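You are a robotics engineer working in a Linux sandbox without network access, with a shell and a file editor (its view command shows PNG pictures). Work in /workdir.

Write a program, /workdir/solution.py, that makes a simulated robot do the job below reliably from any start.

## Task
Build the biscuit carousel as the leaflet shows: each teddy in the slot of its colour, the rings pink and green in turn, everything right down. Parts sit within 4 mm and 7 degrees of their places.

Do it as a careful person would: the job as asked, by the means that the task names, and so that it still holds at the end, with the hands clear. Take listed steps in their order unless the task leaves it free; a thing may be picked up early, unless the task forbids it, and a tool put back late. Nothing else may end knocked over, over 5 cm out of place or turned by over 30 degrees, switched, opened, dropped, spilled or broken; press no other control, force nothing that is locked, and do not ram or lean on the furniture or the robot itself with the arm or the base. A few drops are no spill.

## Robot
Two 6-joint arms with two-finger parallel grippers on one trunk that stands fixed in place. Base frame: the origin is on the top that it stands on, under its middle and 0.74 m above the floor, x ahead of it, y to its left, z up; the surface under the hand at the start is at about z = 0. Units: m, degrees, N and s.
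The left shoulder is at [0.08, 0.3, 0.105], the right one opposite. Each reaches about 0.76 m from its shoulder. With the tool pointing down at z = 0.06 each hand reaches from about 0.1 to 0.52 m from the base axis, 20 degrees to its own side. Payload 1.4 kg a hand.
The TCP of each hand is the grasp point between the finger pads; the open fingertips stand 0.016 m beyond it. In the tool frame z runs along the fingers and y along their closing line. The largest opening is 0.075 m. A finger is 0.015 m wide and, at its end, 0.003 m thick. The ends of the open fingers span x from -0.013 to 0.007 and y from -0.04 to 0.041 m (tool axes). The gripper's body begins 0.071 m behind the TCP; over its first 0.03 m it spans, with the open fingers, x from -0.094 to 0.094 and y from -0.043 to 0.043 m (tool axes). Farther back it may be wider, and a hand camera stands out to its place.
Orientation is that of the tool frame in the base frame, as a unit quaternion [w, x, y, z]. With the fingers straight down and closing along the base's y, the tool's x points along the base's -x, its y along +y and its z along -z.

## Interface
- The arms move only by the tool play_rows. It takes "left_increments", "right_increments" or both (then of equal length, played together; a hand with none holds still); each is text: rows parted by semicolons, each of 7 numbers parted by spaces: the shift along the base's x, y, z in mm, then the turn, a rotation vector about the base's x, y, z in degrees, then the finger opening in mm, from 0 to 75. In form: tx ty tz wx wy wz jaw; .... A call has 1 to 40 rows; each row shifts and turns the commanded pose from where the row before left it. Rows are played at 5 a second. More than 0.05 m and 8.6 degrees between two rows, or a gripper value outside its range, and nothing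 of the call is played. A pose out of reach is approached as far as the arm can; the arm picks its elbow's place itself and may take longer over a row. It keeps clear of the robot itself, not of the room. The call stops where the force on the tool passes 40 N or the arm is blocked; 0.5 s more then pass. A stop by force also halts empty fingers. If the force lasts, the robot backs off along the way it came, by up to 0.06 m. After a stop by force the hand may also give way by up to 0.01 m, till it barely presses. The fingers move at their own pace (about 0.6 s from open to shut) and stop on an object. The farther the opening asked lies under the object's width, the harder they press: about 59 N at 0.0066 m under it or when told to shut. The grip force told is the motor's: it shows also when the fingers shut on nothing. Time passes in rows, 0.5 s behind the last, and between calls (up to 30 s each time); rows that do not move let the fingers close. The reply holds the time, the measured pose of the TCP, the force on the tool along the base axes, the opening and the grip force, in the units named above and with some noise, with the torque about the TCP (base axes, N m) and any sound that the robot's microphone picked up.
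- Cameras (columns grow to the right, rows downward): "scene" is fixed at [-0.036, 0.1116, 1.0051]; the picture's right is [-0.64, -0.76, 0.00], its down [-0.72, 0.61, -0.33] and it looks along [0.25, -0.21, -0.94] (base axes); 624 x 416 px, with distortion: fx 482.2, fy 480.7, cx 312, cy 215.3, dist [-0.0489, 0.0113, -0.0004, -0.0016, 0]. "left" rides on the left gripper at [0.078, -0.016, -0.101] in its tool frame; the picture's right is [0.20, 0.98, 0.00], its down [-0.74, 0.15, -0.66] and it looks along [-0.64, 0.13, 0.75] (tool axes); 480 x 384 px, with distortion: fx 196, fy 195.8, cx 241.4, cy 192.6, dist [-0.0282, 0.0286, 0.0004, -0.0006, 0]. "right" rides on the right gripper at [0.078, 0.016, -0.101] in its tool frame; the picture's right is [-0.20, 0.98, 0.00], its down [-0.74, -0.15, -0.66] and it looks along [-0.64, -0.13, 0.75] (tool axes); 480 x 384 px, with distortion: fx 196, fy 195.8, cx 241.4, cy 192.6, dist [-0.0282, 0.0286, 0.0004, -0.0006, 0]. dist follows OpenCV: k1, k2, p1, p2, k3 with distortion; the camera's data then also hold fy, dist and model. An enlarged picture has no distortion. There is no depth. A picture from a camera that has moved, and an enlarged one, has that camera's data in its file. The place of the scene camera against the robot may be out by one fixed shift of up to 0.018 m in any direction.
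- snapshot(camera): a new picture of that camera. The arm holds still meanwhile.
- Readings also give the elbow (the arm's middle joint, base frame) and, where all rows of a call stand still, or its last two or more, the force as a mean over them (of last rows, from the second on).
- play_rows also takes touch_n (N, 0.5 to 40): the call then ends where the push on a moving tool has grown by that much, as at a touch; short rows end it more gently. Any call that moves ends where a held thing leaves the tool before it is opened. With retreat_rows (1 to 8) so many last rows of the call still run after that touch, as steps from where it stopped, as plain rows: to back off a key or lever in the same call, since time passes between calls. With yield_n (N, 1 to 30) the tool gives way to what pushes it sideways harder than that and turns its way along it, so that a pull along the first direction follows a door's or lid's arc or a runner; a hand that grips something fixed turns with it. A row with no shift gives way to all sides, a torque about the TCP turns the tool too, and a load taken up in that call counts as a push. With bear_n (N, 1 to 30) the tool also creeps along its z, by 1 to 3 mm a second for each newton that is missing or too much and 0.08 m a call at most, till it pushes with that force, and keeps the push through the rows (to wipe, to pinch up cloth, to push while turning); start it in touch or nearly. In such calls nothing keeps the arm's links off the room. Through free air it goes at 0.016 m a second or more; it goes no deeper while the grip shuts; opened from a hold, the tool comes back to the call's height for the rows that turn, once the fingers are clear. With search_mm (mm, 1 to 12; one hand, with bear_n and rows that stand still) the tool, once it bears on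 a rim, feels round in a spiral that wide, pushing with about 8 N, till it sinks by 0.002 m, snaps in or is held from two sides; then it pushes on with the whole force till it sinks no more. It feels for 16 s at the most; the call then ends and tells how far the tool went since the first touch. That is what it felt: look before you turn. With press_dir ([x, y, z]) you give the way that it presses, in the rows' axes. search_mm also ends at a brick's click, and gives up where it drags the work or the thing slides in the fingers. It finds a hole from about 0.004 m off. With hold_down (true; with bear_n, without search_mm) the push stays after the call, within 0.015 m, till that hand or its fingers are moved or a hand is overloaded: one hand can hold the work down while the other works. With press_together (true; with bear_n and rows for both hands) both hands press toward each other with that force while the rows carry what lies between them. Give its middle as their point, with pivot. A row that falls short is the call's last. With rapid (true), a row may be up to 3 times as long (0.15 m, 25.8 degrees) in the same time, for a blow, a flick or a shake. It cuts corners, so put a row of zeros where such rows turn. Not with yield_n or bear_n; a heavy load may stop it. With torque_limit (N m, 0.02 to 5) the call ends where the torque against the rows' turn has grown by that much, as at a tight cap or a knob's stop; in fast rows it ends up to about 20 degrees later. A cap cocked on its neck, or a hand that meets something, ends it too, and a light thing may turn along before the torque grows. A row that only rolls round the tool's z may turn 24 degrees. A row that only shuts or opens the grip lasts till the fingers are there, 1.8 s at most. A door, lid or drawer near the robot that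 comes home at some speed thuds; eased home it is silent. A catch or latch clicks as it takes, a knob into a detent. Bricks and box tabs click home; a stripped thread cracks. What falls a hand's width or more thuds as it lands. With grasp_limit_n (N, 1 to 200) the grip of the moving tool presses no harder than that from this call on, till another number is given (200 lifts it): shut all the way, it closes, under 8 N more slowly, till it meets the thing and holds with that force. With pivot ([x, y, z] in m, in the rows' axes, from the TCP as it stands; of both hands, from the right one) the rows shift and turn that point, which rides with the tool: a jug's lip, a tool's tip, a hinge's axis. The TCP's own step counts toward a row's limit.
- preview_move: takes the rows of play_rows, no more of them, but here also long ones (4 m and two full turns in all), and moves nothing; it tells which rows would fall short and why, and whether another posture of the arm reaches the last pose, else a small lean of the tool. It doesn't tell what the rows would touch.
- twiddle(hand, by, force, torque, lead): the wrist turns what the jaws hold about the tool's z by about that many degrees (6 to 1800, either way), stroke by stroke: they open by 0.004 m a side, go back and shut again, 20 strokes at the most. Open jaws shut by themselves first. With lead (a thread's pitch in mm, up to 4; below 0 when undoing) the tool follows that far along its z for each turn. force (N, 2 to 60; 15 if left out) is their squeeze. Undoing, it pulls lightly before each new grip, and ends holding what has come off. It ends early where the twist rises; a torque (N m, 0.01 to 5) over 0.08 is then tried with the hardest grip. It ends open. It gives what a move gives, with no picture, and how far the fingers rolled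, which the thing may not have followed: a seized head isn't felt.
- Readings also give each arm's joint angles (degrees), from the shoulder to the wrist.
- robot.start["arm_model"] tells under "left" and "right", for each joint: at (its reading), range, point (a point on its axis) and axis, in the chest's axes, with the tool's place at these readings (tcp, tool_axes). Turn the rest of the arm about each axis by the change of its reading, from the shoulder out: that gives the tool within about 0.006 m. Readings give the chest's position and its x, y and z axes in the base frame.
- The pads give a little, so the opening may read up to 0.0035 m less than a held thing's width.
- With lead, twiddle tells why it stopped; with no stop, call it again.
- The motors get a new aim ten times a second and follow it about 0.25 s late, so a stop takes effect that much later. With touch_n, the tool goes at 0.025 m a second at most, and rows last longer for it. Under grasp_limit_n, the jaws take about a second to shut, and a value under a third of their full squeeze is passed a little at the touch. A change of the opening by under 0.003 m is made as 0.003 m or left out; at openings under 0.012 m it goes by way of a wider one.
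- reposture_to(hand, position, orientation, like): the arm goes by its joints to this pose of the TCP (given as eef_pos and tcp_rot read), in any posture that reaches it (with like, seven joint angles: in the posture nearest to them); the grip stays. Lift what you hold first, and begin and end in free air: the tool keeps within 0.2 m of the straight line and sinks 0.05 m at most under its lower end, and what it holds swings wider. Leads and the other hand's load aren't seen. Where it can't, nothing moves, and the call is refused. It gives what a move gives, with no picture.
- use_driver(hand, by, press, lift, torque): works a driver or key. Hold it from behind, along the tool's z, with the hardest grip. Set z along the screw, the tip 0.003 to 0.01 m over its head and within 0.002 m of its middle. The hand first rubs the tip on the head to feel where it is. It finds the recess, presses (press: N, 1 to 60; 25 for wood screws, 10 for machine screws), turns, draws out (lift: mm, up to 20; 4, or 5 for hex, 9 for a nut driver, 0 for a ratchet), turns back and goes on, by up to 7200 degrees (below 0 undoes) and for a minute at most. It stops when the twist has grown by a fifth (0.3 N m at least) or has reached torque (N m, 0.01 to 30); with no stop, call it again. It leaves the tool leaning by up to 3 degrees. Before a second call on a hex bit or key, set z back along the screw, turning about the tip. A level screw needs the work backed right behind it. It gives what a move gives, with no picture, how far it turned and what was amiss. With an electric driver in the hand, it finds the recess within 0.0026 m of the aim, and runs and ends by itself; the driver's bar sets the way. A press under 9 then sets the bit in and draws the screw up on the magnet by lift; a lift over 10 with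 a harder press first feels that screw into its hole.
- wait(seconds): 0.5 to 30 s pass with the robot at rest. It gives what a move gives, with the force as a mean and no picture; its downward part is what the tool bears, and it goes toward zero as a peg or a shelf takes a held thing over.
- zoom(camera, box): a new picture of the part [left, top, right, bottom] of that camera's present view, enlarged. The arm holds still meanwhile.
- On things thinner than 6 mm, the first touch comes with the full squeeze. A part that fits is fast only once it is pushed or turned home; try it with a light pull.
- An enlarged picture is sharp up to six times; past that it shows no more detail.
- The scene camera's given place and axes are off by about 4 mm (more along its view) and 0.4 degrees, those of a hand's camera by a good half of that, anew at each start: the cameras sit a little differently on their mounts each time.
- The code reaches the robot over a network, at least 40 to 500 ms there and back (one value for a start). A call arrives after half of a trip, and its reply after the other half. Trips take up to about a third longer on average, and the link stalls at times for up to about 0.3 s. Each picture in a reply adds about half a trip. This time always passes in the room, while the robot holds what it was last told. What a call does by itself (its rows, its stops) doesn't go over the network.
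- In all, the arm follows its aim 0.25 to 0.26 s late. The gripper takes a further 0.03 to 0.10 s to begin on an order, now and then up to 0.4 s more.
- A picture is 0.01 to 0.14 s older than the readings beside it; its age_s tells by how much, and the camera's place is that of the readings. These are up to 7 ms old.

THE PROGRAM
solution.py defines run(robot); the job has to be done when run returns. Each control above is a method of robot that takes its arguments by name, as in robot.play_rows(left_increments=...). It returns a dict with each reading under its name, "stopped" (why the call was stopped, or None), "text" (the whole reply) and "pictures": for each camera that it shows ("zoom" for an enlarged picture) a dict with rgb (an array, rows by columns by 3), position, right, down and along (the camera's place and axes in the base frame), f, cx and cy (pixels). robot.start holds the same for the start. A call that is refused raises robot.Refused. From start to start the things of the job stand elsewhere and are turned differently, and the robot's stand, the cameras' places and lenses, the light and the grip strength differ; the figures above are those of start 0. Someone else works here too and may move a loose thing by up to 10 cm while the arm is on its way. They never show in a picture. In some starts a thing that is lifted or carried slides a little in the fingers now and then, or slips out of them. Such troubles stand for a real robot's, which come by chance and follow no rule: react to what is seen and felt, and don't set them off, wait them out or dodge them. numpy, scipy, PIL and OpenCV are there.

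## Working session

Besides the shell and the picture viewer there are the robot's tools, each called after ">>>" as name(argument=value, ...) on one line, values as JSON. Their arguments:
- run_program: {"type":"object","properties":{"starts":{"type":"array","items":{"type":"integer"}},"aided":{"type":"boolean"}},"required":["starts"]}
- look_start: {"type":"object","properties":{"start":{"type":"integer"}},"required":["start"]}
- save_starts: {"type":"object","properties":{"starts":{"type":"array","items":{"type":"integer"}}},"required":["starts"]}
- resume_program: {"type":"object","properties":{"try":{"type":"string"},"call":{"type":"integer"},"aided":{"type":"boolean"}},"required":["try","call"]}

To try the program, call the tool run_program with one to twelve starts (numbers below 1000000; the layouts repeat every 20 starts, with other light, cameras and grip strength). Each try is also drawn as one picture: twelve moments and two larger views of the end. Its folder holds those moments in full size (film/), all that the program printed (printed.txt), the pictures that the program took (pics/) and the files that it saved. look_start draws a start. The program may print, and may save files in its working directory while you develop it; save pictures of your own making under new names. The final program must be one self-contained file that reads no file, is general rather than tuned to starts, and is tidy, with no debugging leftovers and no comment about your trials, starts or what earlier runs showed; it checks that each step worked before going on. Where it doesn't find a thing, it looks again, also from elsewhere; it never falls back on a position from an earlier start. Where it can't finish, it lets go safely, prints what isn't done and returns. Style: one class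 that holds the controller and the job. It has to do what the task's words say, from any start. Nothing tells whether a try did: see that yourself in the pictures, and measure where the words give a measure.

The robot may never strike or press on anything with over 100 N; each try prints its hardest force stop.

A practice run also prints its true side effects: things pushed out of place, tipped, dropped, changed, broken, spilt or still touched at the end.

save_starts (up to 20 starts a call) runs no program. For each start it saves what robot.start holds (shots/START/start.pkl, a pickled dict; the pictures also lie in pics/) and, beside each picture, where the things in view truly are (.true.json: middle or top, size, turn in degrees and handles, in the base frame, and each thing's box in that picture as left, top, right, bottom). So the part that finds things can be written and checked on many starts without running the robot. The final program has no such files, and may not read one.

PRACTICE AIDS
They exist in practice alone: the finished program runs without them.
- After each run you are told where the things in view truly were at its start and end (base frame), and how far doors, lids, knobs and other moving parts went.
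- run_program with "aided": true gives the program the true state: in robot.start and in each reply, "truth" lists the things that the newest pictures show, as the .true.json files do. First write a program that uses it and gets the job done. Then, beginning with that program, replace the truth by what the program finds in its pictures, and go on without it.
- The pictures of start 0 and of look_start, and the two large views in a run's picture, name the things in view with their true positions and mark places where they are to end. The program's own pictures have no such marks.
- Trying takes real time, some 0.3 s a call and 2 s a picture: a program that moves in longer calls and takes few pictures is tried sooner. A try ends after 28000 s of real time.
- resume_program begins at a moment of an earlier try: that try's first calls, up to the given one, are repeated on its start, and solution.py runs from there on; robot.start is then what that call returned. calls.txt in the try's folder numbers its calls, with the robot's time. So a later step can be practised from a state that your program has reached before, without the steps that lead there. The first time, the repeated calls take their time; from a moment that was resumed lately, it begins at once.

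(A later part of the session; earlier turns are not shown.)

```bash
cd /workdir; cat src/e_job.py | head -c 30000
```

```text
# ---------------------------------------------------------------- the job

TALLEST = 135
RACK_TOP = 24
LIFT, HOVER, MARGIN, SPARE = 45, 12, 14, 13
FRAIL = 6
TOLERANCE = (4, 7)
TILTS, FLAT_TILTS = (0, 12, 24, 35, 45, 58), (66, 78, 90)
HARD = 24  # the cost of a plan above which a part is rather put down on the way and gripped anew


class Trouble(Exception):
    """A step did not work."""


@dataclass(eq=False)
class Seat:
    kind: str
    colour: str
    pose: np.ndarray  # in the frame of the carousel's base
    depth: float  # that the part goes down after it has met its slot, hole or dowel
    on: object = None  # the seat of the part that it is sighted by, if that is not the base
    part: Thing = None

    def __str__(self):
        return f'{self.colour} {self.kind}'

    def takes(self, part):
        return (part.kind, part.colour) == (self.kind, self.colour)


def leaflet_steps():
    """The seats of each step, in the leaflet's order."""
    heights = DECK + RING_HEIGHT * np.arange(6)
    corners = [turn(Z, 45 + 90 * k) @ shift(HOLE_RADIUS) for k in range(4)]
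    roof = Seat('roof', 'pink', shift(z=heights[5]), DOWEL_TOP - heights[5])
    on_roof = heights[5] + ROOF_PLATE
    return [
        *([Seat('ring', ('pink', 'green')[k % 2], shift(z=z), DOWEL_TOP - z)] for k, z in enumerate(heights[:5])),
        [Seat('teddy', colour, turn(Z, 90 * k) @ shift(SLOT_RADIUS, 0, DECK - TAB) @ turn(Z, 90), TAB)
         for k, colour in enumerate(SLOT_COLOURS)],
        [Seat('pole', 'red', corner @ shift(z=DECK - POLE_DEPTH), POLE_DEPTH) for corner in corners],
        [roof],
        [Seat('meringue', 'pale', corner @ shift(z=on_roof), DECK - POLE_DEPTH + POLE_LENGTH - on_roof, roof)
         for corner in corners],
        [Seat('heart', 'pink', shift(z=heights[5] + ROOF_HEIGHT - STICK_DEPTH) @ turn(Z, 90), STICK_DEPTH, roof)],
    ]


@dataclass
class Plan:
    cost: float
    arm: Arm
    part: Thing
    seat: Seat
    grip: Grip
    grasp: np.ndarray  # the tool in the part's frame
    delivery: np.ndarray  # the tool in the base's frame, with the part in its seat
    short: float  # height above the seat at which the part is let go


class CarouselBuilder:
    def __init__(self, robot):
        self.robot = robot
        self.arms = [Arm(name, robot.start) for name in ('left', 'right')]
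        self.stand = [fixture(shift(), drum(58, 0, 1000)), *(fixture(pose(arm.foot), drum(55, 0, 145)) for arm in self.arms)]
        self.steps = leaflet_steps()
        self.seats = [seat for step in self.steps for seat in step]
        self.base = None
        self.loose = []
        self.racks = []
        self.lost = []
        self.vacated = []
        self.surveyed = self.base_in_doubt = False
        self.random = np.random.default_rng(0)

    # ------------------------------------------------------------ the room

    def other(self, arm):
        return self.arms[arm is self.arms[0]]

    def painted(self, without=None):
        """The base and the known parts."""
        return [thing for thing in (self.base, *(seat.part for seat in self.seats), *self.loose)
                if thing and thing is not without]

    def things(self):
        return self.painted() + self.racks

    def move_base(self, frame):
        """Takes the base, with all that is on it, to stand where it was seen."""
        change = shift(*frame[:2, 3]) @ turn(Z, heading(frame[:3, 0])) @ inverse(self.base.pose)
        for thing in [self.base, *(seat.part for seat in self.seats if seat.part)]:
            thing.pose = change @ thing.pose

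    def robot_bodies(self):
        return [body for arm in self.arms for body in arm.bodies(arm.tool, arm.width)]

    def obstacles(self, arm, without=None, others=None, floor=0):
        """Everything that an arm must keep clear of; the leaflet stands behind the work."""
        behind = max([400] + [thing.foot[0] + (120 if thing is self.base else 38)
                              for thing in [*self.racks, self.base] if thing])
        other = self.other(arm)
        return Obstacles([
            *(thing for thing in self.things() if thing is not without and thing is not arm.load),
            *(other.bodies(other.tool, WIDEST) if others is None else others),
            fixture(shift(), slab(2000, 2000, -200, floor if self.surveyed else TALLEST)),
            fixture(shift(behind) @ turn(Y, 12) @ shift(200), slab(200, 2000, -100, 1000)),
            *self.stand, fixture(pose(other.foot), drum(105, 0, 300))])

    # ------------------------------------------------------------ moving

    def play(self, arm, path, in_touch=False):
        """Plays a row for each set of joint readings, leading every joint by its dead band."""
        if min(map(room_to_turn, path)) < min(room_to_turn(arm.joints), 0) - 1:
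            raise Trouble(f'the {arm.name} arm cannot reach where it should go')
        lead, last, rows = arm.solve(arm.command) - arm.joints, arm.joints, []
        driven = abs(path[-1] - arm.joints) > np.radians(0.3)
        for joints in path:
            moving, way, band = abs(joints - last) > np.radians(0.04), np.sign(joints - last), arm.dead_band(joints)
            lead = np.where(moving, way * np.clip(way * lead, band, 2 * band), lead)
            last = np.where(moving, joints, last)
            command = arm.tool_at(last + lead)
            step = np.r_[command[:3, 3] - arm.command[:3, 3], np.degrees(to_twist(command @ inverse(arm.command))[3:])]
            cuts = int(max(length(step[:3]) / 48, length(step[3:]) / 8.3)) + 1
            rows += [(*step / cuts, arm.opening)] * cuts
            arm.command = command
        for done in range(0, len(rows), 40):
            self.send(arm, rows[done:done + 40])
        if not in_touch:
            miss = arm.joints - path[-1]
            arm.command = arm.tool_at(last + lead + 0.25 * driven * np.clip(miss, -0.012, 0.012))
            if (apart(arm.reading, arm.tool_at(path[-1])) > (14, 3)).any():
                arm.command = arm.reading
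                raise Trouble(f'the {arm.name} arm did not get where it was sent')

    def send(self, arm, rows):
        text = ';'.join(' '.join(f'{value:.3f}' for value in row) for row in rows)
        reply = self.robot.play_rows(**{arm.name + '_increments': text}, grasp_limit_n=arm.grasp_limit)
        for each in self.arms:
            each.update(reply)
        if reply['stopped'] or 'out of reach' in reply['text']:
            arm.command = arm.reading
            raise Trouble(f'the {arm.name} arm stopped: {reply["stopped"] or "out of reach"}')

    def set_fingers(self, arm, opening, grasp_limit=NO_LIMIT):
        arm.opening, arm.grasp_limit = opening, grasp_limit
        self.send(arm, [(0, 0, 0, 0, 0, 0, opening)])

    def glide(self, arm, goal, speed=8, in_touch=False):
        """Moves the tool along a straight line, by about `speed` millimetres a row."""
        start = arm.tool
        step = to_twist(inverse(start) @ goal)
        count = int(max(length(step[:3]), length(step[3:]) * 200) / speed) + 2
        path = np.array([arm.joints_for(start @ from_twist(step * share)) for share in eased(count)])
        swing = path[:, 0] - arm.joints[0] - arm.slack
        path[:, 0] += np.where(abs(swing) > np.radians(0.04), np.sign(swing) * BACKLASH, -arm.slack)
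        self.play(arm, path, in_touch)

    def route(self, arm, goal):
        """Joint readings at the corners of a clear way to a tool pose, or None."""
        obstacles = self.obstacles(arm, floor=15)
        load = arm.load_points()

        def room(joints):
            tool = arm.true_tool(joints)
            return min(arm.clearance(tool, arm.width, obstacles, load), MARGIN + 0.4 * arm.room_from_itself(tool),
                       MARGIN + 4 * room_to_turn(joints))

        def is_clear(a, b):
            """Near the two ends, a leg may be as tight as they are."""
            count = int(rows_between(arm, nodes[a], nodes[b]) * 2.5) + 1
            early, late = (min(rooms[end] - 1.5, MARGIN) for end in (a, b))
            return all(room(nodes[a] + (nodes[b] - nodes[a]) * k / count) > min(MARGIN, early + 2 * k, late + 2 * (count - k))
                       for k in self.random.permutation(np.arange(1, count)))

        def offer(stations):
            for joints in stations:
                if room_to_turn(joints) > 1 and room(joints) > min(MARGIN, min(rooms[:2]) + 5):
                    nodes.append(joints)
                    rooms.append(room(joints))

        nodes = [arm.joints, arm.joints_for(goal)]
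        rooms, known = [room(joints) for joints in nodes], {}
        for tool, joints in zip((arm.tool, goal), nodes[:2]):
            inward = unit((arm.foot - tool[:3, 3]) * (1, 1, 0))
            offer(arm.joints_for(pose(back * inward + up * Z) @ tool)
                  for up, back in ((25, 0), (55, 0), (100, 0), (40, 40), (100, 50), (150, 120)))
            offer([arm.joints_for(self.tucked(arm, np.degrees(joints[0])))])
        for _ in range(4):
            tools = np.array([arm.tool_at(joints)[:3, 3] for joints in nodes])
            costs = 40 + length(tools - tools[:, None]) + 60 * length(np.array(nodes) - np.array(nodes)[:, None])
            while way := cheapest_way(costs, [leg for leg, clear in known.items() if not clear]):
                for leg in zip(way, way[1:]):
                    if leg not in known:
                        known[leg] = known[leg[::-1]] = is_clear(*leg)
                    if not known[leg]:
                        break
                else:
                    return [nodes[k] for k in way[1:]]
            ends = np.array(nodes)[self.random.integers(len(nodes), size=(2, 30))]
            offer(ends[0] + (ends[1] - ends[0]) * self.random.random((30, 1)) + self.random.normal(0, 0.2, (30, 6)))
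        return None

    def try_travel(self, arm, goal):
        """Takes the tool to a pose if there is a clear way; the other arm makes room if it has to."""
        other = self.other(arm)
        taken = arm.clearance(goal, arm.width, Obstacles(other.bodies(other.tool, WIDEST))) < MARGIN
        corners = None if taken else self.route(arm, goal)
        if corners is None and not other.load and self.park(other):
            corners = self.route(arm, goal)
        if corners:
            self.follow(arm, corners)
        return bool(corners)

    def travel(self, arm, goal):
        if not self.try_travel(arm, goal):
            raise Trouble(f'there is no clear way for the {arm.name} arm')

    def follow(self, arm, corners):
        path = []
        for start, end in zip([arm.joints, *corners], corners):
            path += [start + (end - start) * share for share in eased(int(rows_between(arm, start, end)) + 2)]
        self.play(arm, path)

    @staticmethod
    def tucked(arm, azimuth):
        return pose(arm.foot) @ turn(Z, azimuth) @ shift(210, 0, 250) @ pointing(0, 35)

    def park(self, arm):
        corners = self.route(arm, self.tucked(arm, np.sign(arm.foot[1]) * 30))
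        if corners:
            self.follow(arm, corners)
        return bool(corners)

    # ------------------------------------------------------------ looking

    def look(self, arm, centre, radius):
        """An enlarged picture of a ball of space, by one hand's camera."""
        camera = arm.camera_at(arm.tool)
        corners = camera.project(centre + radius * np.r_[np.eye(3), -np.eye(3)] @ camera.pose[:3, :3].T)
        half = camera.size / 2 * np.clip((np.ptp(corners, axis=0) / camera.size).max(), 1 / 6, 0.6)
        middle = np.clip((corners.min(0) + corners.max(0)) / 2, half, camera.size - half)
        reply = self.robot.zoom(camera=arm.name, box=[round(value) for value in (*middle - half, *middle + half)])
        picture = reply['pictures']['zoom']
        arm.read(picture_pose(picture) @ inverse(arm.mount))
        return View(picture, arm.camera_at(arm.tool).pose, self.robot_bodies())

    @staticmethod
    def viewpoints(arm, target, distances, elevations, rolls=(0,), sides=(0,)):
        """Tool poses within reach from which the hand's camera has a target past the fingers, or that far to a side."""
        for side, azimuth, distance, elevation, roll in product(sides, range(-120, 121, 15), distances, elevations, rolls):
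            sight = pointing(azimuth, 90 - elevation)
            tool = (pose(target - distance * sight[:3, 2]) @ sight @ turn(Z, roll) @ turn(X, side) @ turn(Y, 12)
                    @ pose(-arm.mount[:3, 3]))
            if room_to_turn(arm.joints_for(tool)) > 3 and arm.room_from_itself(tool) > 5:
                yield tool

    def go_and_look(self, target, radius, arms=None):
        """Looks at a place from a clear viewpoint that is picked with some chance in it."""
        options = [(length(apply(tool, arm.mount[:3, 3]) - target) + 150 * length(arm.joints_for(tool)[4:])
                    + 0.3 * length(arm.foot - target) + 80 * self.random.random(), arm, tool) for arm in arms or self.arms
                   for tool in self.viewpoints(arm, target, (300, 370, 450, 550), (35, 50, 65))]
        for _, arm, tool in sorted(options, key=first):
            if arm.clearance(tool, arm.width, self.obstacles(arm, others=[])) > 25 and self.try_travel(arm, tool):
                return arm, self.look(arm, target, radius)
        raise Trouble('no viewpoint within reach')

    def find_base(self, arm, view, centre, radius):
        """The base as a sharp picture shows it to an arm that may be far off in its reckoning, or None."""
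        def settle(start):
            base.pose = start
            freedom = Freedom(base, pose(base.foot + DECK * Z), spread(20, 20, 20, 5, 5, 5))
            mounted = [Thing(seat.kind, seat.colour, start @ seat.pose) for seat in self.seats if seat.part]
            result = fit([view], [base], [freedom], mounted, (8, 5, 3, 2, 1.2, 0.8))
            return result.share(base), view, base.pose, freedom.frame, result.information

        base = Thing('base', 'white', np.eye(4))
        for _ in range(2):
            found = [(0,)]
            for height in (0, -25, 25):
                found += map(settle, view.search(base, shift(z=height), centre, radius, 1))
                share, *sighting = max(found, key=first)
                if share > 0.65:
                    return sighting
            if share < 0.3:
                break
            centre, radius = apply(sighting[1], DECK * Z), 50
            view = self.look(arm, centre, 95)
        return None

    def calibrate(self):
        """Finds the base, and each arm's errors from how the base looks in different postures."""
        sightings = []
        for attempt in range(6):
            centre = np.array([330, (-80, -300, 140)[attempt % 3], 0])
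            with suppress(Trouble):
                if self.sight_base(*self.go_and_look(centre, 260), centre, 300, sightings):
                    break
        else:
            raise Trouble('the base is not to be found')
        for arm in self.arms:
            self.park(self.other(arm))
            obstacles = self.obstacles(arm)
            tools = [tool for tool in self.viewpoints(arm, self.base.foot + DECK * Z, (270, 340, 420, 500),
                                                      (30, 45, 60, 75), (-70, 0, 70))
                     if arm.clearance(tool, arm.width, obstacles) > 35]
            postures = np.array([arm.joints_for(tool) for tool in tools])
            novelty = -length(postures[:, 4:])
            for attempt in range(14):
                seen = [joints for each, joints, *_ in sightings if each is arm]
                if len(seen) >= 9:
                    break
                pick = np.argmax(novelty)
                novelty = np.minimum(novelty if attempt else np.inf, length(postures - postures[pick]))
                with suppress(Trouble):
                    self.travel(arm, tools[pick])
                    view = self.look(arm, self.base.foot + DECK * Z, 100 if len(seen) > 2 else 130)
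                    self.sight_base(arm, view, self.base.foot, 130, sightings)

    def sight_base(self, arm, view, centre, radius, sightings):
        """Adds a sighting of the base to the calibration, if a picture shows it."""
        sighting = self.find_base(arm, view, centre, radius)
        if sighting is None:
            return False
        view, seen, frame, information = sighting
        doubt = np.linalg.inv(information) + np.diag(spread(0.7, 0.7, 0.7, 0.13, 0.13, 0.13) ** 2)
        sightings.append((arm, arm.joints, arm.slack, inverse(view.pose) @ seen, inverse(frame) @ seen,
                          np.linalg.cholesky(np.linalg.inv(doubt)).T))
        misfits = self.solve_errors(sightings, seen)
        if misfits.max() > 8:
            del sightings[misfits.argmax()]
            self.solve_errors(sightings, self.base.pose)
        return True

    def solve_errors(self, sightings, guess):
        """Solves for the arms' errors and the base's place, and tells how ill each sighting fits them. If they fit
        much better with the base moved before one of them, it is taken to have been."""
        def unpacked(values):
            return ([shift(x, y) @ turn(Z, yaw) for x, y, yaw in (values[:3], values[:3] + values[3:6])],
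                    dict(zip(self.arms, USUAL_ERRORS + values[6:].reshape(2, -1) * ERROR_SPREAD)))

        def residuals(values, moved_at):
            bases, errors = unpacked(values)
            misfits = [values[3:6] / 50, values[6:],
                       *((arm.true_tool(arm.home, 0, errors[arm]) - arm.tool_at(arm.home))[:3, 3] / 2.5 for arm in self.arms)]
            for k, (arm, joints, slack, in_camera, in_frame, weight) in enumerate(sightings):
                camera = arm.true_tool(joints, slack, errors[arm]) @ arm.mount @ from_twist(errors[arm][10:16])
                off = in_frame @ inverse(camera @ in_camera) @ bases[k < moved_at] @ inverse(in_frame)
                misfits.append(weight @ to_twist(off))
            return np.concatenate(misfits)

        def misfit_left(moved_at):
            slopes, later = solution.jac.copy(), 6 * (len(sightings) - moved_at)
            slopes[:-later, 3:6] += slopes[:-later, :3]
            return length(solution.fun - slopes @ np.linalg.lstsq(slopes, solution.fun, rcond=None)[0])

        start = np.r_[guess[:2, 3], heading(guess[:3, 0]), np.zeros(3),
                      *((arm.errors - USUAL_ERRORS) / ERROR_SPREAD for arm in self.arms)]
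        solution = least_squares(residuals, start, method='lm', max_nfev=200, args=(0,))
        moved_at = min(range(len(sightings)), key=misfit_left)
        if misfit_left(moved_at) ** 2 < misfit_left(0) ** 2 - 30:
            solution = least_squares(residuals, start, method='lm', max_nfev=200, args=(moved_at,))
        (base, _), errors = unpacked(solution.x)
        self.base = Thing('base', 'white', base)
        for arm in self.arms:
            arm.errors = errors[arm]
        return length(solution.fun[-6 * len(sightings):].reshape(-1, 6))

    # ------------------------------------------------------------ finding the parts

    @staticmethod
    def rack_under(thing):
        """The piece of rack that a part stands in, if it does."""
        halves = {'teddy': (39, 35), 'pole': (24, 35), 'heart': (24, 35)}.get(thing.kind)
        return [fixture(shift(*thing.foot[:2]), slab(*halves, 0, RACK_TOP))] if halves and not thing.astray else []

    def settle_part(self, thing, view, others, aside=()):
        """Fits a part that rests about where it is thought to be, and tells how like it the picture is."""
        kind, aside = KINDS[thing.kind], [copy(each) for each in aside]

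        def settle(pivot, leeway, reaches):
            doubts = [Freedom(each, pose(thing.centre), spread(1.2, 1.2, 1.2, 0.3, 0.3, 0.3)) for each in aside]
            return fit([view, *aside], [thing], [Freedom(thing, pose(pivot), leeway), *doubts],
                       others + self.rack_under(thing), reaches)

        rise, lean, yaw = kind.leeway
        if thing.astray:
            result = settle(thing.centre, spread(10, 10, 5, 8, 8, max(yaw, 8)), (8, 5, 2.5, 1.2, 0.8))
        else:
            thing.pose = shift(z=kind.rest_height - thing.foot[2]) @ thing.pose
            result = settle(thing.foot, spread(10, 10, rise, lean, lean, yaw), (5, 2.5, 1.2, 0.8))
        if thing.kind == 'ring' and not thing.astray and angle(thing.pose[:3, 2], Z) < 7:
            thing.pose = pose(thing.foot)
            result = settle(thing.foot, spread(5, 5, 3, 0.3, 0.3, 0.01), (2, 1))
        return (result.share(thing) + np.mean([each.support(thing, others) for each in (view, *aside)])) / 2

    @staticmethod
    def candidates(view, kind, colour, centre, radius, count, known):
        """Parts of one sort that a picture may show around a centre, standing as they are laid out."""
        rest = shift(z=KINDS[kind].rest_height)
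        probe = Thing(kind, colour, rest)
        return [Thing(kind, colour, start) for start in view.search(probe, rest, centre, radius, count, known)]

    def fallen(self, view, kind, colour, centre, radius):
        """Parts of one sort that a picture may show lying on the table, or on or against the base or the rack."""
        supports, probe = Obstacles([self.base, *self.racks]), Thing(kind, colour, np.eye(4))
        for tilt, height in product(KINDS[kind].falls, (2, 14, 26)):
            probe.pose = turn(X, tilt) @ pose(-probe.shape.centre)
            for start in view.search(probe, shift(z=height) @ probe.on_top, centre, radius, 2, self.painted(self.base)):
                thing = Thing(kind, colour, start, astray=True)
                gap = supports.distances(np.array([[*thing.centre[:2], 20]]))[0]
                if gap > -3 if height < 5 else gap < 60 - 2 * height:
                    yield thing

    def missing(self):
        """How many parts of each sort are still needed and not known, the large ones first."""
        needed = Counter((seat.kind, seat.colour) for seat in self.seats if not seat.part)
        needed -= Counter((part.kind, part.colour) for part in self.loose)
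        return sorted(needed.items(), key=lambda item: list(KINDS).index(item[0][0]))

    def take_stock(self, arm, view, centre, radius):
        """Adds the missing parts that a picture shows and a closer picture bears out."""
        for (kind, colour), count in self.missing():
            things = self.candidates(view, kind, colour, centre, radius, 4 * count + 3, self.painted())
            things += self.fallen(view, kind, colour, centre, radius) if self.lost else []
            found = [(self.settle_part(thing, view, self.painted()) - 0.05 * thing.astray, thing) for thing in things]
            for likeness, thing in sorted(found, key=first, reverse=True)[:2 * count + 1]:
                known, middle = self.painted(self.base if thing.astray else None) + self.stand, thing.centre[None]
                if (count and likeness > KINDS[kind].likeness[0] - 0.1
                        and Obstacles(known).distances(middle)[0] > (6 if thing.astray else 18)
                        and view.first_hits(view.project(middle), known)[0][0] < 0
                        and self.settle_part(thing, self.look(arm, thing.centre, thing.shape.radius + 15), self.painted())
                        > KINDS[kind].likeness[0]):
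                    self.loose.append(thing)
                    self.racks += self.rack_under(thing)
                    count -= 1

    def survey(self, seat):
        """Looks over the table from ever new viewpoints: at first for all parts, later until a seat's part is known."""
        tiles = [np.array([x, self.base.foot[1] + y, 0]) for x, y in (
            (400, 240), (330, -240), (240, 260), (150, 90), (205, -250), (330, 450), (170, -130), (330, -450), (130, 400))]
        eager = 3 * len(self.lost) + (0 if self.surveyed else len(tiles) + 3)
        for k, centre in enumerate(self.lost * 3 + tiles * 3):
            if not self.missing() or k >= eager and any(map(seat.takes, self.loose)):
                break
            with suppress(Trouble):
                self.take_stock(*self.go_and_look(centre + 30 * Z, 170), centre, 200)
        self.surveyed, self.lost = True, self.lost[-2:] if self.missing() else []

    def find_base_again(self):
        for _ in range(6):
            sighting = self.find_base(*self.go_and_look(self.base.centre, 190), self.base.foot, 130)
            if sighting:
                self.base_in_doubt = False
                return self.move_base(sighting[1])
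        raise Trouble('the base is not to be found')

    def lose(self, part):
        self.loose.remove(part)
        self.lost.append(part.foot * (1, 1, 0))

    def locate(self, part, view, aside=()):
        """Fits a loose part anew to a close picture, and for its distance to pictures from aside."""
        others = self.painted(without=part)
        tries = [copy(part), *self.candidates(view, part.kind, part.colour, part.foot, 24, 0 if part.astray else 4, [])]
        likeness, best = max(((self.settle_part(thing, view, others, aside), thing) for thing in tries), key=first)
        if likeness < KINDS[part.kind].likeness[1] or length(best.foot - part.foot) > 30:
            self.lose(part)
            raise Trouble(f'the {part} is not where it was')
        part.pose = screwed([view], best, best.pose, others + self.rack_under(best)) if part.kind == 'pole' else best.pose

    # ------------------------------------------------------------ planning

    @staticmethod
    def awkwardness(arm, tool, width, rise, obstacles):
        """How tight a tool pose and the way straight up from it are for the arm; infinite if they can't be had."""
        tools, opening = [shift(z=height) @ tool for height in np.linspace(0, rise, int(rise / 25) + 2)], round(width + SPARE)
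        joints = arm.joints_for(tool)
        turning = min(room_to_turn(joints), room_to_turn(arm.joints_for(tools[-1])))
        if turning < 4 or apply(tool, arm.mount[:3, 3])[2] < 32 or apply(tool, gripper_points(opening))[:, 2].min() < 1.5:
            return np.inf
        cramped = -min(arm.room_from_itself(tool), arm.room_from_itself(tools[-1]), 0)
        room = min(arm.clearance(each, opening, obstacles) for each in tools)
        strain = abs(joints[4:]) @ (1, 0.6) + (length(tool[:3, 3] - arm.foot) / 420) ** 3
        tightness = 30 / (np.clip(room, 1.5, 25) + 1) + 8 * max(1.5 - room, 0)
        failures = sum((apart(tool, failed) < (130, 12)).all() for failed in arm.failed_at)
        return tightness + 30 / (turning + 2) + strain + cramped + 4 * failures if room > -3 and cramped < 25 else np.inf

    @staticmethod
    def grasps(kind, tilts):
        """Grips, each with the tool poses in a part's frame that it allows."""
        for grip, tilt in product(kind.grips, tilts):
            tips = 7 * np.cos(np.radians(tilt)) + 6 * np.sin(np.radians(tilt))
            for bearing in grip.bearings:
                yield grip, shift(z=max(grip.height, grip.floor + tips + 2.5)) @ pointing(bearing, tilt) @ inverse(PAD)

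    @staticmethod
    def approach_height(part, grasp):
        """How far above its grasp the fingers are well clear of a part."""
        return max(LIFT, part.heights.max() - (part.pose @ grasp)[2, 3] + 35)

    def pickup(self, arm, part, grip, grasp, obstacles):
        """The cost of taking a part by a grasp, and that grasp: lifted if the fingertips would reach under the part."""
        tool, points = part.pose @ grasp, gripper_points(round(grip.width + SPARE))
        lift = max(part.heights.min() + 1.6 - apply(tool, points[points[:, 2] > 10])[:, 2].min(), 0) * part.astray
        grasp = inverse(part.pose) @ shift(z=lift) @ tool
        cost = self.awkwardness(arm, part.on_top @ grasp, grip.width, self.approach_height(part, grasp), obstacles)
        return cost + 25 * abs(tool[2, 1]) * (lift > 0), grasp

    def delivery(self, arm, seat, grasp, width, obstacles):
        """The easiest way to seat a part that is held by a grasp: its cost, the tool's pose and the fall that is left."""
        tools = [seat.pose @ spun @ grasp for spun in KINDS[seat.kind].turns]
        return min(((self.awkwardness(arm, shift(z=short) @ self.base.pose @ tool, width, seat.depth + HOVER - short, obstacles)
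                     + short / 2, tool, short) for tool in tools for short in ((0, 8, 16, 24) if seat.depth > 50 else (0,))),
                   key=first)

    def plans(self, seat):
        """Each arm's easiest way to bring a fitting part to a seat, the better one first."""
        kind, best = KINDS[seat.kind], []
        parts = list(filter(seat.takes, self.loose))
        tilts = TILTS + FLAT_TILTS * any(part.astray for part in parts)
        for arm in [arm for arm in self.arms if arm.load] or self.arms:
            around, plans = {part: self.obstacles(arm, part, [], -100) for part in [None, *parts]}, []
            if arm.load:
                cost, *delivery = self.delivery(arm, seat, inverse(arm.load_pose), arm.width, around[None])
                plans.append(Plan(cost, arm, arm.load, seat, arm.grip, inverse(arm.load_pose), *delivery))
            for grip, grasp in [] if arm.load else self.grasps(kind, tilts):
                placing, *delivery = self.delivery(arm, seat, grasp, grip.width, around[None])
                placing += grip.penalty + abs(angle(grasp[:3, 2], -Z) - 20) / 30
                for part, spun in product(parts, kind.turns if placing < np.inf else []):
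                    picking, taken = self.pickup(arm, part, grip, spun @ grasp, around[part])
                    plans.append(Plan(picking + placing, arm, part, seat, grip, taken, *delivery))
            best += sorted(plans, key=lambda plan: plan.cost)[:1]
        return sorted((plan for plan in best if plan.cost < np.inf), key=lambda plan: plan.cost)

    def anchor(self, seat):
        """What a seat is sighted by, and that thing's place on the base."""
        thing = seat.on.part if seat.on else
```

```bash
cd /workdir; awk '/def anchor/{f=1} f' src/e_job.py
```

```text
    def anchor(self, seat):
        """What a seat is sighted by, and that thing's place on the base."""
        thing = seat.on.part if seat.on else self.base
        return thing, inverse(self.base.pose) @ thing.pose

    def watching_posts(self, plan):
        """The poses from which the free hand best sees the part go in, across the carrying hand's own sight."""
        arm, watcher = plan.arm, self.other(plan.arm)
        seated = self.base.pose @ plan.delivery
        hovering = shift(z=plan.seat.depth + HOVER) @ seated
        held, anchor = Thing(plan.part.kind, plan.part.colour, hovering @ inverse(plan.grasp)), self.anchor(plan.seat)[0]
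        bodies = arm.bodies(hovering, plan.grip.width)
        obstacles = self.obstacles(watcher, others=[
            body for tool in (hovering, seated, shift(z=LIFT) @ plan.part.pose @ plan.grasp) for body in arm.bodies(tool, WIDEST)])
        target = (held.centre + anchor.centre) / 2
        sights = [(tool, target - apply(tool, watcher.mount[:3, 3])) for tool in (
            watcher.tool, *self.viewpoints(watcher, target, (290, 370, 460, 560), (22, 35, 50), sides=(0, -25, 25)))]
        hopes = [((0.4 + abs(unit(sight) @ hovering[:3, 1])) / (900 + length(sight)) * (1 if k else 1.25), tool)
                 for k, (tool, sight) in enumerate(sights)]
        posts = [(0, None)] * 3
        for worth, tool in sorted(hopes, key=first, reverse=True):
            if worth > posts[-1][0] and watcher.clearance(tool, WIDEST, obstacles) > 20:
                camera = watcher.camera_at(tool)
                scene = [held, *self.things(), *bodies, *watcher.bodies(tool, WIDEST)]
                for thing in (held, anchor):
                    worth *= len(camera.edges(thing, scene, 60)[0]) / max(len(camera.edges(thing, (), 60)[0]), 35)
                posts = sorted([*posts, (worth, tool)], key=first, reverse=True)[:3]
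        return [tool for _, tool in posts if tool is not None]

    def take_post(self, watcher, posts):
        for post in posts:
            if length(post[:3, 3] - watcher.tool[:3, 3]) < 10 or self.try_travel(watcher, post):
                return post
        return None

    # ------------------------------------------------------------ handling

    def home_in(self, arm, goal, point, tolerance, speed=8):
        """Glides to a pose, and again while a point of the tool is further beside its place than the tolerance."""
        for _ in range(4):
            self.glide(arm, goal, speed)
            miss = apply(arm.tool, point) - apply(goal, point)
            if length(miss * (1, 1, 0.25)) < tolerance:
                break

    def grip(self, arm, grip):
        """Shuts the fingers gently. They move by 3 mm at the least, which would crush the frailest parts, so those
        are felt for in rounds that gain 1 mm each. A round's last step asks for less than the fingers will make of
        it, or they would press on after the touch."""
        if grip.squeeze > FRAIL:
            return self.set_fingers(arm, 0, grip.squeeze)
        self.set_fingers(arm, grip.width + 1.9)
        for step in (6, -4, -2.3) * 8:
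            if step > 0 and (arm.squeeze > grip.squeeze or arm.width < grip.width - 4):
                break
            with suppress(Trouble):  # the robot may take the short release for a loss
                self.set_fingers(arm, arm.width + step)

    @staticmethod
    def check_hold(arm):
        if not arm.holds:
            raise Trouble(f'the {arm.load} is not in the fingers')

    def go_beside(self, arm, part, above):
        """Goes near a pose above a part, but turned round the part to see it from another side."""
        obstacles, pivot = self.obstacles(arm, others=[]), pose(part.centre)
        tools = [(self.awkwardness(arm, tool, arm.width, 0, obstacles) - abs(yaw) / 8 + rise / 20, tool)
                 for yaw, rise in product((-40, -30, -20, 20, 30, 40), (0, 25, 50))
                 for tool in [shift(z=rise) @ pivot @ turn(Z, yaw) @ inverse(pivot) @ above]
                 if arm.clearance(tool, arm.width, obstacles) > MARGIN]
        cost, tool = min([(np.inf, None), *tools], key=first)
        return cost < 20 and self.try_travel(arm, tool)

    def pick(self, plan):
        arm, part, period = plan.arm, plan.part, KINDS[plan.part.kind].period
        planned, hold, rise = part.pose, apply(plan.grasp, PAD[:3, 3]), self.approach_height(part, plan.grasp)

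        def measure(aside):
            view = self.look(arm, (part.centre + apply(part.pose, hold)) / 2, min(part.shape.radius + 22, 85))
            self.locate(part, view, aside)
            return view

        def grasp(height):
            return shift(z=height) @ aligned(part.pose, planned, period) @ plan.grasp

        self.set_fingers(arm, plan.grip.width + SPARE)
        aside = [measure([])] if self.go_beside(arm, part, grasp(rise)) else []
        self.travel(arm, grasp(rise))
        measure(aside)
        self.glide(arm, grasp(rise - 8))
        self.glide(arm, grasp(HOVER))
        measure(aside)
        self.home_in(arm, grasp(0), PAD[:3, 3], 1.5, speed=5)
        self.grip(arm, plan.grip)
        arm.taken_from = aligned(part.pose, planned, period)
        arm.load, arm.grip, arm.load_pose = part, plan.grip, inverse(arm.tool) @ arm.taken_from
        arm.load_pose[1, 3] -= apply(arm.load_pose, hold)[1]
        self.check_hold(arm)
        clear = apply(self.base.pose @ plan.seat.pose, (plan.seat.depth + HOVER) * Z) - part.foot
        self.glide(arm, shift(z=max(LIFT, clear[2] * (length(clear[:2]) < 15))) @ arm.tool)
        self.check_hold(arm)

    def let_go(self, arm, rise):
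        self.set_fingers(arm, arm.grip.width + SPARE)
        arm.load = None
        self.glide(arm, shift(z=rise) @ arm.tool)

    def put_back(self, arm):
        goal = arm.taken_from @ inverse(arm.load_pose)
        self.travel(arm, shift(z=LIFT) @ goal)
        self.home_in(arm, shift(z=RACK_TOP - 3) @ goal, arm.load_pose[:3, 3], 1, 4)
        self.lower(arm, goal, (12, 6, 0))
        self.let_go(arm, LIFT)

    def sight(self, seat, part, arm):
        """Measures a part and what it goes on from both hands; gives the base's frame and the part's share of edges."""
        anchor, place = self.anchor(seat)
        corners = np.concatenate([apply(thing.pose, thing.shape.triangles[thing.shape.paints > 0, 0]) for thing in (part, anchor)])
        centre = (corners.min(0) + corners.max(0)) / 2
        views = [self.look(each, centre, length(corners - centre).max()) for each in (arm, self.other(arm))]
        seen = Thing(anchor.kind, anchor.colour, anchor.pose)
        others = [thing for thing in self.things() if thing is not anchor and thing is not part]
        wobble, pad, guess = KINDS[part.kind].wobble, arm.tool @ PAD, part.pose
        # A hand's own camera is a poor judge of how far off its load is.
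        leeway = 3 if len(views[1].edges(part, [seen, *others, *views[1].robot], 60)[0]) > 10 else 0.3

        def settle(start, reaches):
            part.pose = start
            freedoms = [Freedom(part, pad @ turn(Y, -38), spread(3, 1, leeway, wobble * 0.7, wobble, wobble * 0.7))
                        if part is arm.load else Freedom(part, pose(part.centre), spread(4, 4, 4, wobble, wobble, wobble)),
                        Freedom(seen, pose(seen.centre), spread(4, 4, 3, 1, 1, 1.5)),
                        Freedom(views[1], pose(centre), spread(3, 3, 3, 0.5, 0.5, 0.5))]
            result = fit(views, [part, seen], freedoms, others, reaches)
            return result.share(part), result.share(seen), part.pose, seen.pose

        best = settle(part.pose, (7, 4, 2.5, 1.2, 0.8))
        if part is arm.load:
            start = slid(views, part, pad, 8 * wobble, [seen, *others])
            if (apart(start @ pose(part.shape.centre), part.pose @ pose(part.shape.centre)) > (2.5, 4)).any():
                best = max(best, settle(start, (2.5, 1.2, 0.8)), key=lambda item: item[0] + 0.03 * (item is best))
        share, anchor_share, part.pose, seen.pose = best
        if part.kind == 'pole':
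            part.pose = screwed(views, part, guess, [seen, *others], part is arm.load)
        if anchor_share < 0.4:
            self.base_in_doubt = True
            raise Trouble(f'the {anchor.kind} is not where it was')
        frame = seen.pose @ inverse(place)
        if length(frame[:2, 3] - self.base.foot[:2]) > 5 or angle(frame[:3, 0], self.base.pose[:3, 0]) > 5:
            self.move_base(frame)
        return frame, share

    def aim(self, plan):
        """The tool pose that puts the held part in its seat, as the cameras see both now."""
        arm, part = plan.arm, plan.part
        self.check_hold(arm)
        frame, share = self.sight(plan.seat, part, arm)
        if share < 0.25:
            raise Trouble(f'the {part} is not to be seen in the fingers')
        arm.load_pose = inverse(arm.tool) @ part.pose
        like = frame @ plan.delivery @ arm.load_pose
        return aligned(frame @ plan.seat.pose, like, KINDS[part.kind].period) @ inverse(arm.load_pose)

    def lower(self, arm, goal, heights):
        """Lowers the load by stages. Where it rubs, the soft arm swerves, so the next stage leans against that."""
        foot, lean = arm.load_pose[:3, 3], np.zeros(2)
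        for height in heights:
            self.glide(arm, shift(*lean, height) @ goal, 4, in_touch=True)
            miss = apply(arm.tool, foot) - apply(shift(z=height) @ goal, foot)
            if miss[2] > 7:
                break
            lean = lean - 0.8 * miss[:2] if miss[2] > 2 else lean / 2

    def insert(self, plan, nudge):
        """Lowers the held part into its seat, and tells whether it is seen to be down."""
        arm, depth = plan.arm, plan.seat.depth
        goal = self.aim(plan)
        if (apart(goal, self.base.pose @ plan.delivery) > (14, 10)).any():
            raise Trouble(f'the {plan.part} lies otherwise in the fingers than planned')
        self.glide(arm, shift(z=depth + 7) @ goal, 4)
        goal = shift(*nudge + 0.4 * unit(arm.foot - goal[:3, 3])[:2]) @ self.aim(plan)
        self.home_in(arm, shift(z=depth + 4) @ goal, arm.load_pose[:3, 3], 1, 3)
        self.lower(arm, goal, [*np.arange(depth - 3, max(plan.short + 1, depth - 20), -4.5), plan.short - 1.5])
        return arm.tool[2, 3] - self.aim(plan)[2, 3] < plan.short + min(0.35 * depth, 5)

    def place(self, plan):
        """Puts the held part in and lets go. One that slips out on the way down may have gone in all the same."""
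        arm, part, seat = plan.arm, plan.part, plan.seat
        hovering = seat.pose[2, 3] + seat.depth + HOVER
        try:
            for attempt in range(4):
                if self.insert(plan, self.random.normal(0, min(attempt, 1.5), 2)):
                    break
                self.glide(arm, shift(z=hovering - part.foot[2]) @ arm.tool, in_touch=True)
            else:
                raise Trouble(f'the {part} does not go in')
        except Trouble:
            if arm.holds:
                raise
        part.astray = True
        self.let_go(arm, hovering + 15 - part.foot[2])

    def inspect(self, seat, part, arm):
        """Takes a part that was let go as seated if the hands see it so, from where they are or from elsewhere."""
        period, middle = KINDS[part.kind].period, pose(part.shape.centre)
        for attempt in range(3):
            if attempt:
                self.go_and_look(part.centre, 100, [(arm, self.other(arm))[attempt - 1]])
            seated = part.pose = aligned(self.base.pose @ seat.pose, part.pose, period)
            frame, share = self.sight(seat, part, arm)
            off = apart(aligned(frame @ seat.pose, part.pose, period) @ middle, part.pose @ middle)
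            if share > 0.4 and (off < TOLERANCE).all():
                self.loose.remove(part)
                seat.part, part.pose = part, aligned(self.base.pose @ seat.pose, seated, period)
                return
        if share < 0.4:
            self.lose(part)
        raise Trouble(f'the {part} does not sit in its seat')

    def ordered(self, step):
        """A step's seats, those far from the robot first."""
        return sorted(step, key=lambda seat: -apply(self.base.pose, seat.pose[:3, 3])[0])

    def carry(self, plans):
        """Carries out the best plan that the free hand can watch, and returns it."""
        plan, posts = next(((plan, posts) for plan in plans if (posts := self.watching_posts(plan))), (plans[0], []))
        arm, watcher = plan.arm, self.other(plan.arm)
        if watcher.opening != WIDEST:
            self.set_fingers(watcher, WIDEST)
        post = self.take_post(watcher, posts)
        try:
            if not arm.load:
                self.pick(plan)
            self.travel(arm, shift(z=plan.seat.depth + HOVER) @ self.base.pose @ plan.delivery)
            self.take_post(watcher, posts if post is None else [post, *posts])
            self.place(plan)
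        except Trouble:
            arm.failed_at.append(self.base.pose @ plan.delivery if arm.load else plan.part.pose @ plan.grasp)
            raise
        return plan

    def relay(self, seat, cost):
        """Puts a part down where it is handier, if that costs less: a teddy in another slot, a ring where an earlier
        one lay, a fallen part on its own spot but turned round. Tells whether it did."""
        def easier(stages):
            return sorted((plan for stage in stages for plan in self.plans(stage) if plan.cost < cost - 5),
                          key=lambda plan: plan.cost)

        slots = [replace(slot, colour=seat.colour) for slot in self.seats
                 if slot.kind == seat.kind == 'teddy' and slot is not seat and not slot.part]
        if plans := easier(slots):
            return bool(self.carry(plans))
        spots = [ring.pose for ring in self.vacated
                 if seat.kind == 'ring' and Obstacles(self.painted()).distances(ring.centre[None])[0] > 30]
        spots += [pose(part.centre + 8 * Z) @ turn(Z, yaw) @ pose(-part.centre) @ part.pose for yaw in (-100, 100)
                  for part in filter(seat.takes, self.loose) if part.pose[2, 2] < 0.5]
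        for plan in easier(Seat(seat.kind, seat.colour, inverse(self.base.pose) @ spot, RACK_TOP) for spot in spots):
            if not plan.arm.load:
                self.pick(plan)
            plan.arm.taken_from = self.base.pose @ plan.delivery @ inverse(plan.grasp)
            self.put_back(plan.arm)
            return True
        return False

    def fill(self, seat):
        plans = self.plans(seat)
        for _ in range(2):
            cost = plans[0].cost if plans else np.inf
            if cost > HARD and self.relay(seat, cost):
                plans = self.plans(seat)
        if not plans:
            self.empty_hands()
            for part in list(filter(seat.takes, self.loose)):
                self.lose(part)
            raise Trouble(f'no arm can bring a {seat} to its seat')
        plan = self.carry(plans)
        self.inspect(seat, plan.part, plan.arm)
        if seat.kind == 'ring' and plan.arm.taken_from[2, 2] > 0.999 and plan.arm.taken_from[2, 3] < 14:
            self.vacated.append(Thing(seat.kind, seat.colour, plan.arm.taken_from))

    def complete(self, seat):
        for arm in self.arms:
            arm.failed_at.clear()
        for _ in range(6):
            try:
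                if self.base_in_doubt:
                    self.find_base_again()
                if not seat.part:
                    self.survey(seat)
                    self.fill(seat)
                return
            except Trouble as trouble:
                print(f'Trying again: {trouble}.')
                self.recover()
        raise Trouble(f'the {seat} could not be placed')

    def empty_hands(self):
        for arm in self.arms:
            if arm.load:
                self.put_back(arm)

    def recover(self):
        """Takes both hands straight up into free air, and the empty ones out of the way."""
        for arm in self.arms:
            if arm.load and not arm.holds:
                self.lose(arm.load)
                arm.load = None
            with suppress(Trouble):
                if not arm.load:
                    self.set_fingers(arm, min(arm.width + 6, WIDEST))
                self.lift_clear(arm)
        for arm in self.arms:
            with suppress(Trouble):
                if not arm.load:
                    self.park(arm)

    def lift_clear(self, arm):
        for _ in range(7):
            higher = shift(z=20) @ arm.tool
            if (arm.clearance(arm.tool, arm.width, self.obstacles(arm, others=[], floor=60), arm.load_points()) > 8
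                    or room_to_turn(arm.joints_for(higher)) < 1):
                break
            self.glide(arm, higher, in_touch=True)

    def rise(self):
        for arm in self.arms:
            self.glide(arm, pose(arm.tool[:3, 3] + (-5, 0, 50)) @ pointing(0, 15), speed=15)
            self.follow(arm, [arm.joints_for(self.tucked(arm, 0))])

    def build(self):
        try:
            self.rise()
            self.calibrate()
            for step in self.steps:
                for seat in self.ordered(step):
                    self.complete(seat)
        except (Trouble, self.robot.Refused) as trouble:
            print(f'Stopping: {trouble}.')
            with suppress(Trouble, self.robot.Refused):
                self.empty_hands()
        for arm in self.arms:
            with suppress(Trouble, self.robot.Refused):
                self.park(arm)
        undone = [str(seat) for seat in self.seats if not seat.part]
        print(f'Not in place: {", ".join(undone)}.' if undone else 'The carousel is built.')


def eased(count):
    """Shares of a way for so many rows, slow at both ends."""
    return (1 - np.cos(np.arange(1, count + 1) * np.pi / count)) / 2


def cheapest_way(costs, blocked):
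    """The nodes from node 0 to node 1 that cost least without the blocked legs; empty if there is no way."""
    for leg in blocked:
        costs[leg] = 0
    previous, way = dijkstra(costs, indices=1, return_predecessors=True)[1], [0]
    while way[-1] > 1 or len(way) == 1:
        way.append(previous[way[-1]])
    return way if way[-1] == 1 else []


def rows_between(arm, start, end):
    step = to_twist(inverse(arm.tool_at(start)) @ arm.tool_at(end))
    return max(length(step[:3]) / 25, np.degrees(max(length(step[3:]), abs(end - start).max())) / 4.5)


def run(robot):
    CarouselBuilder(robot).build()
```

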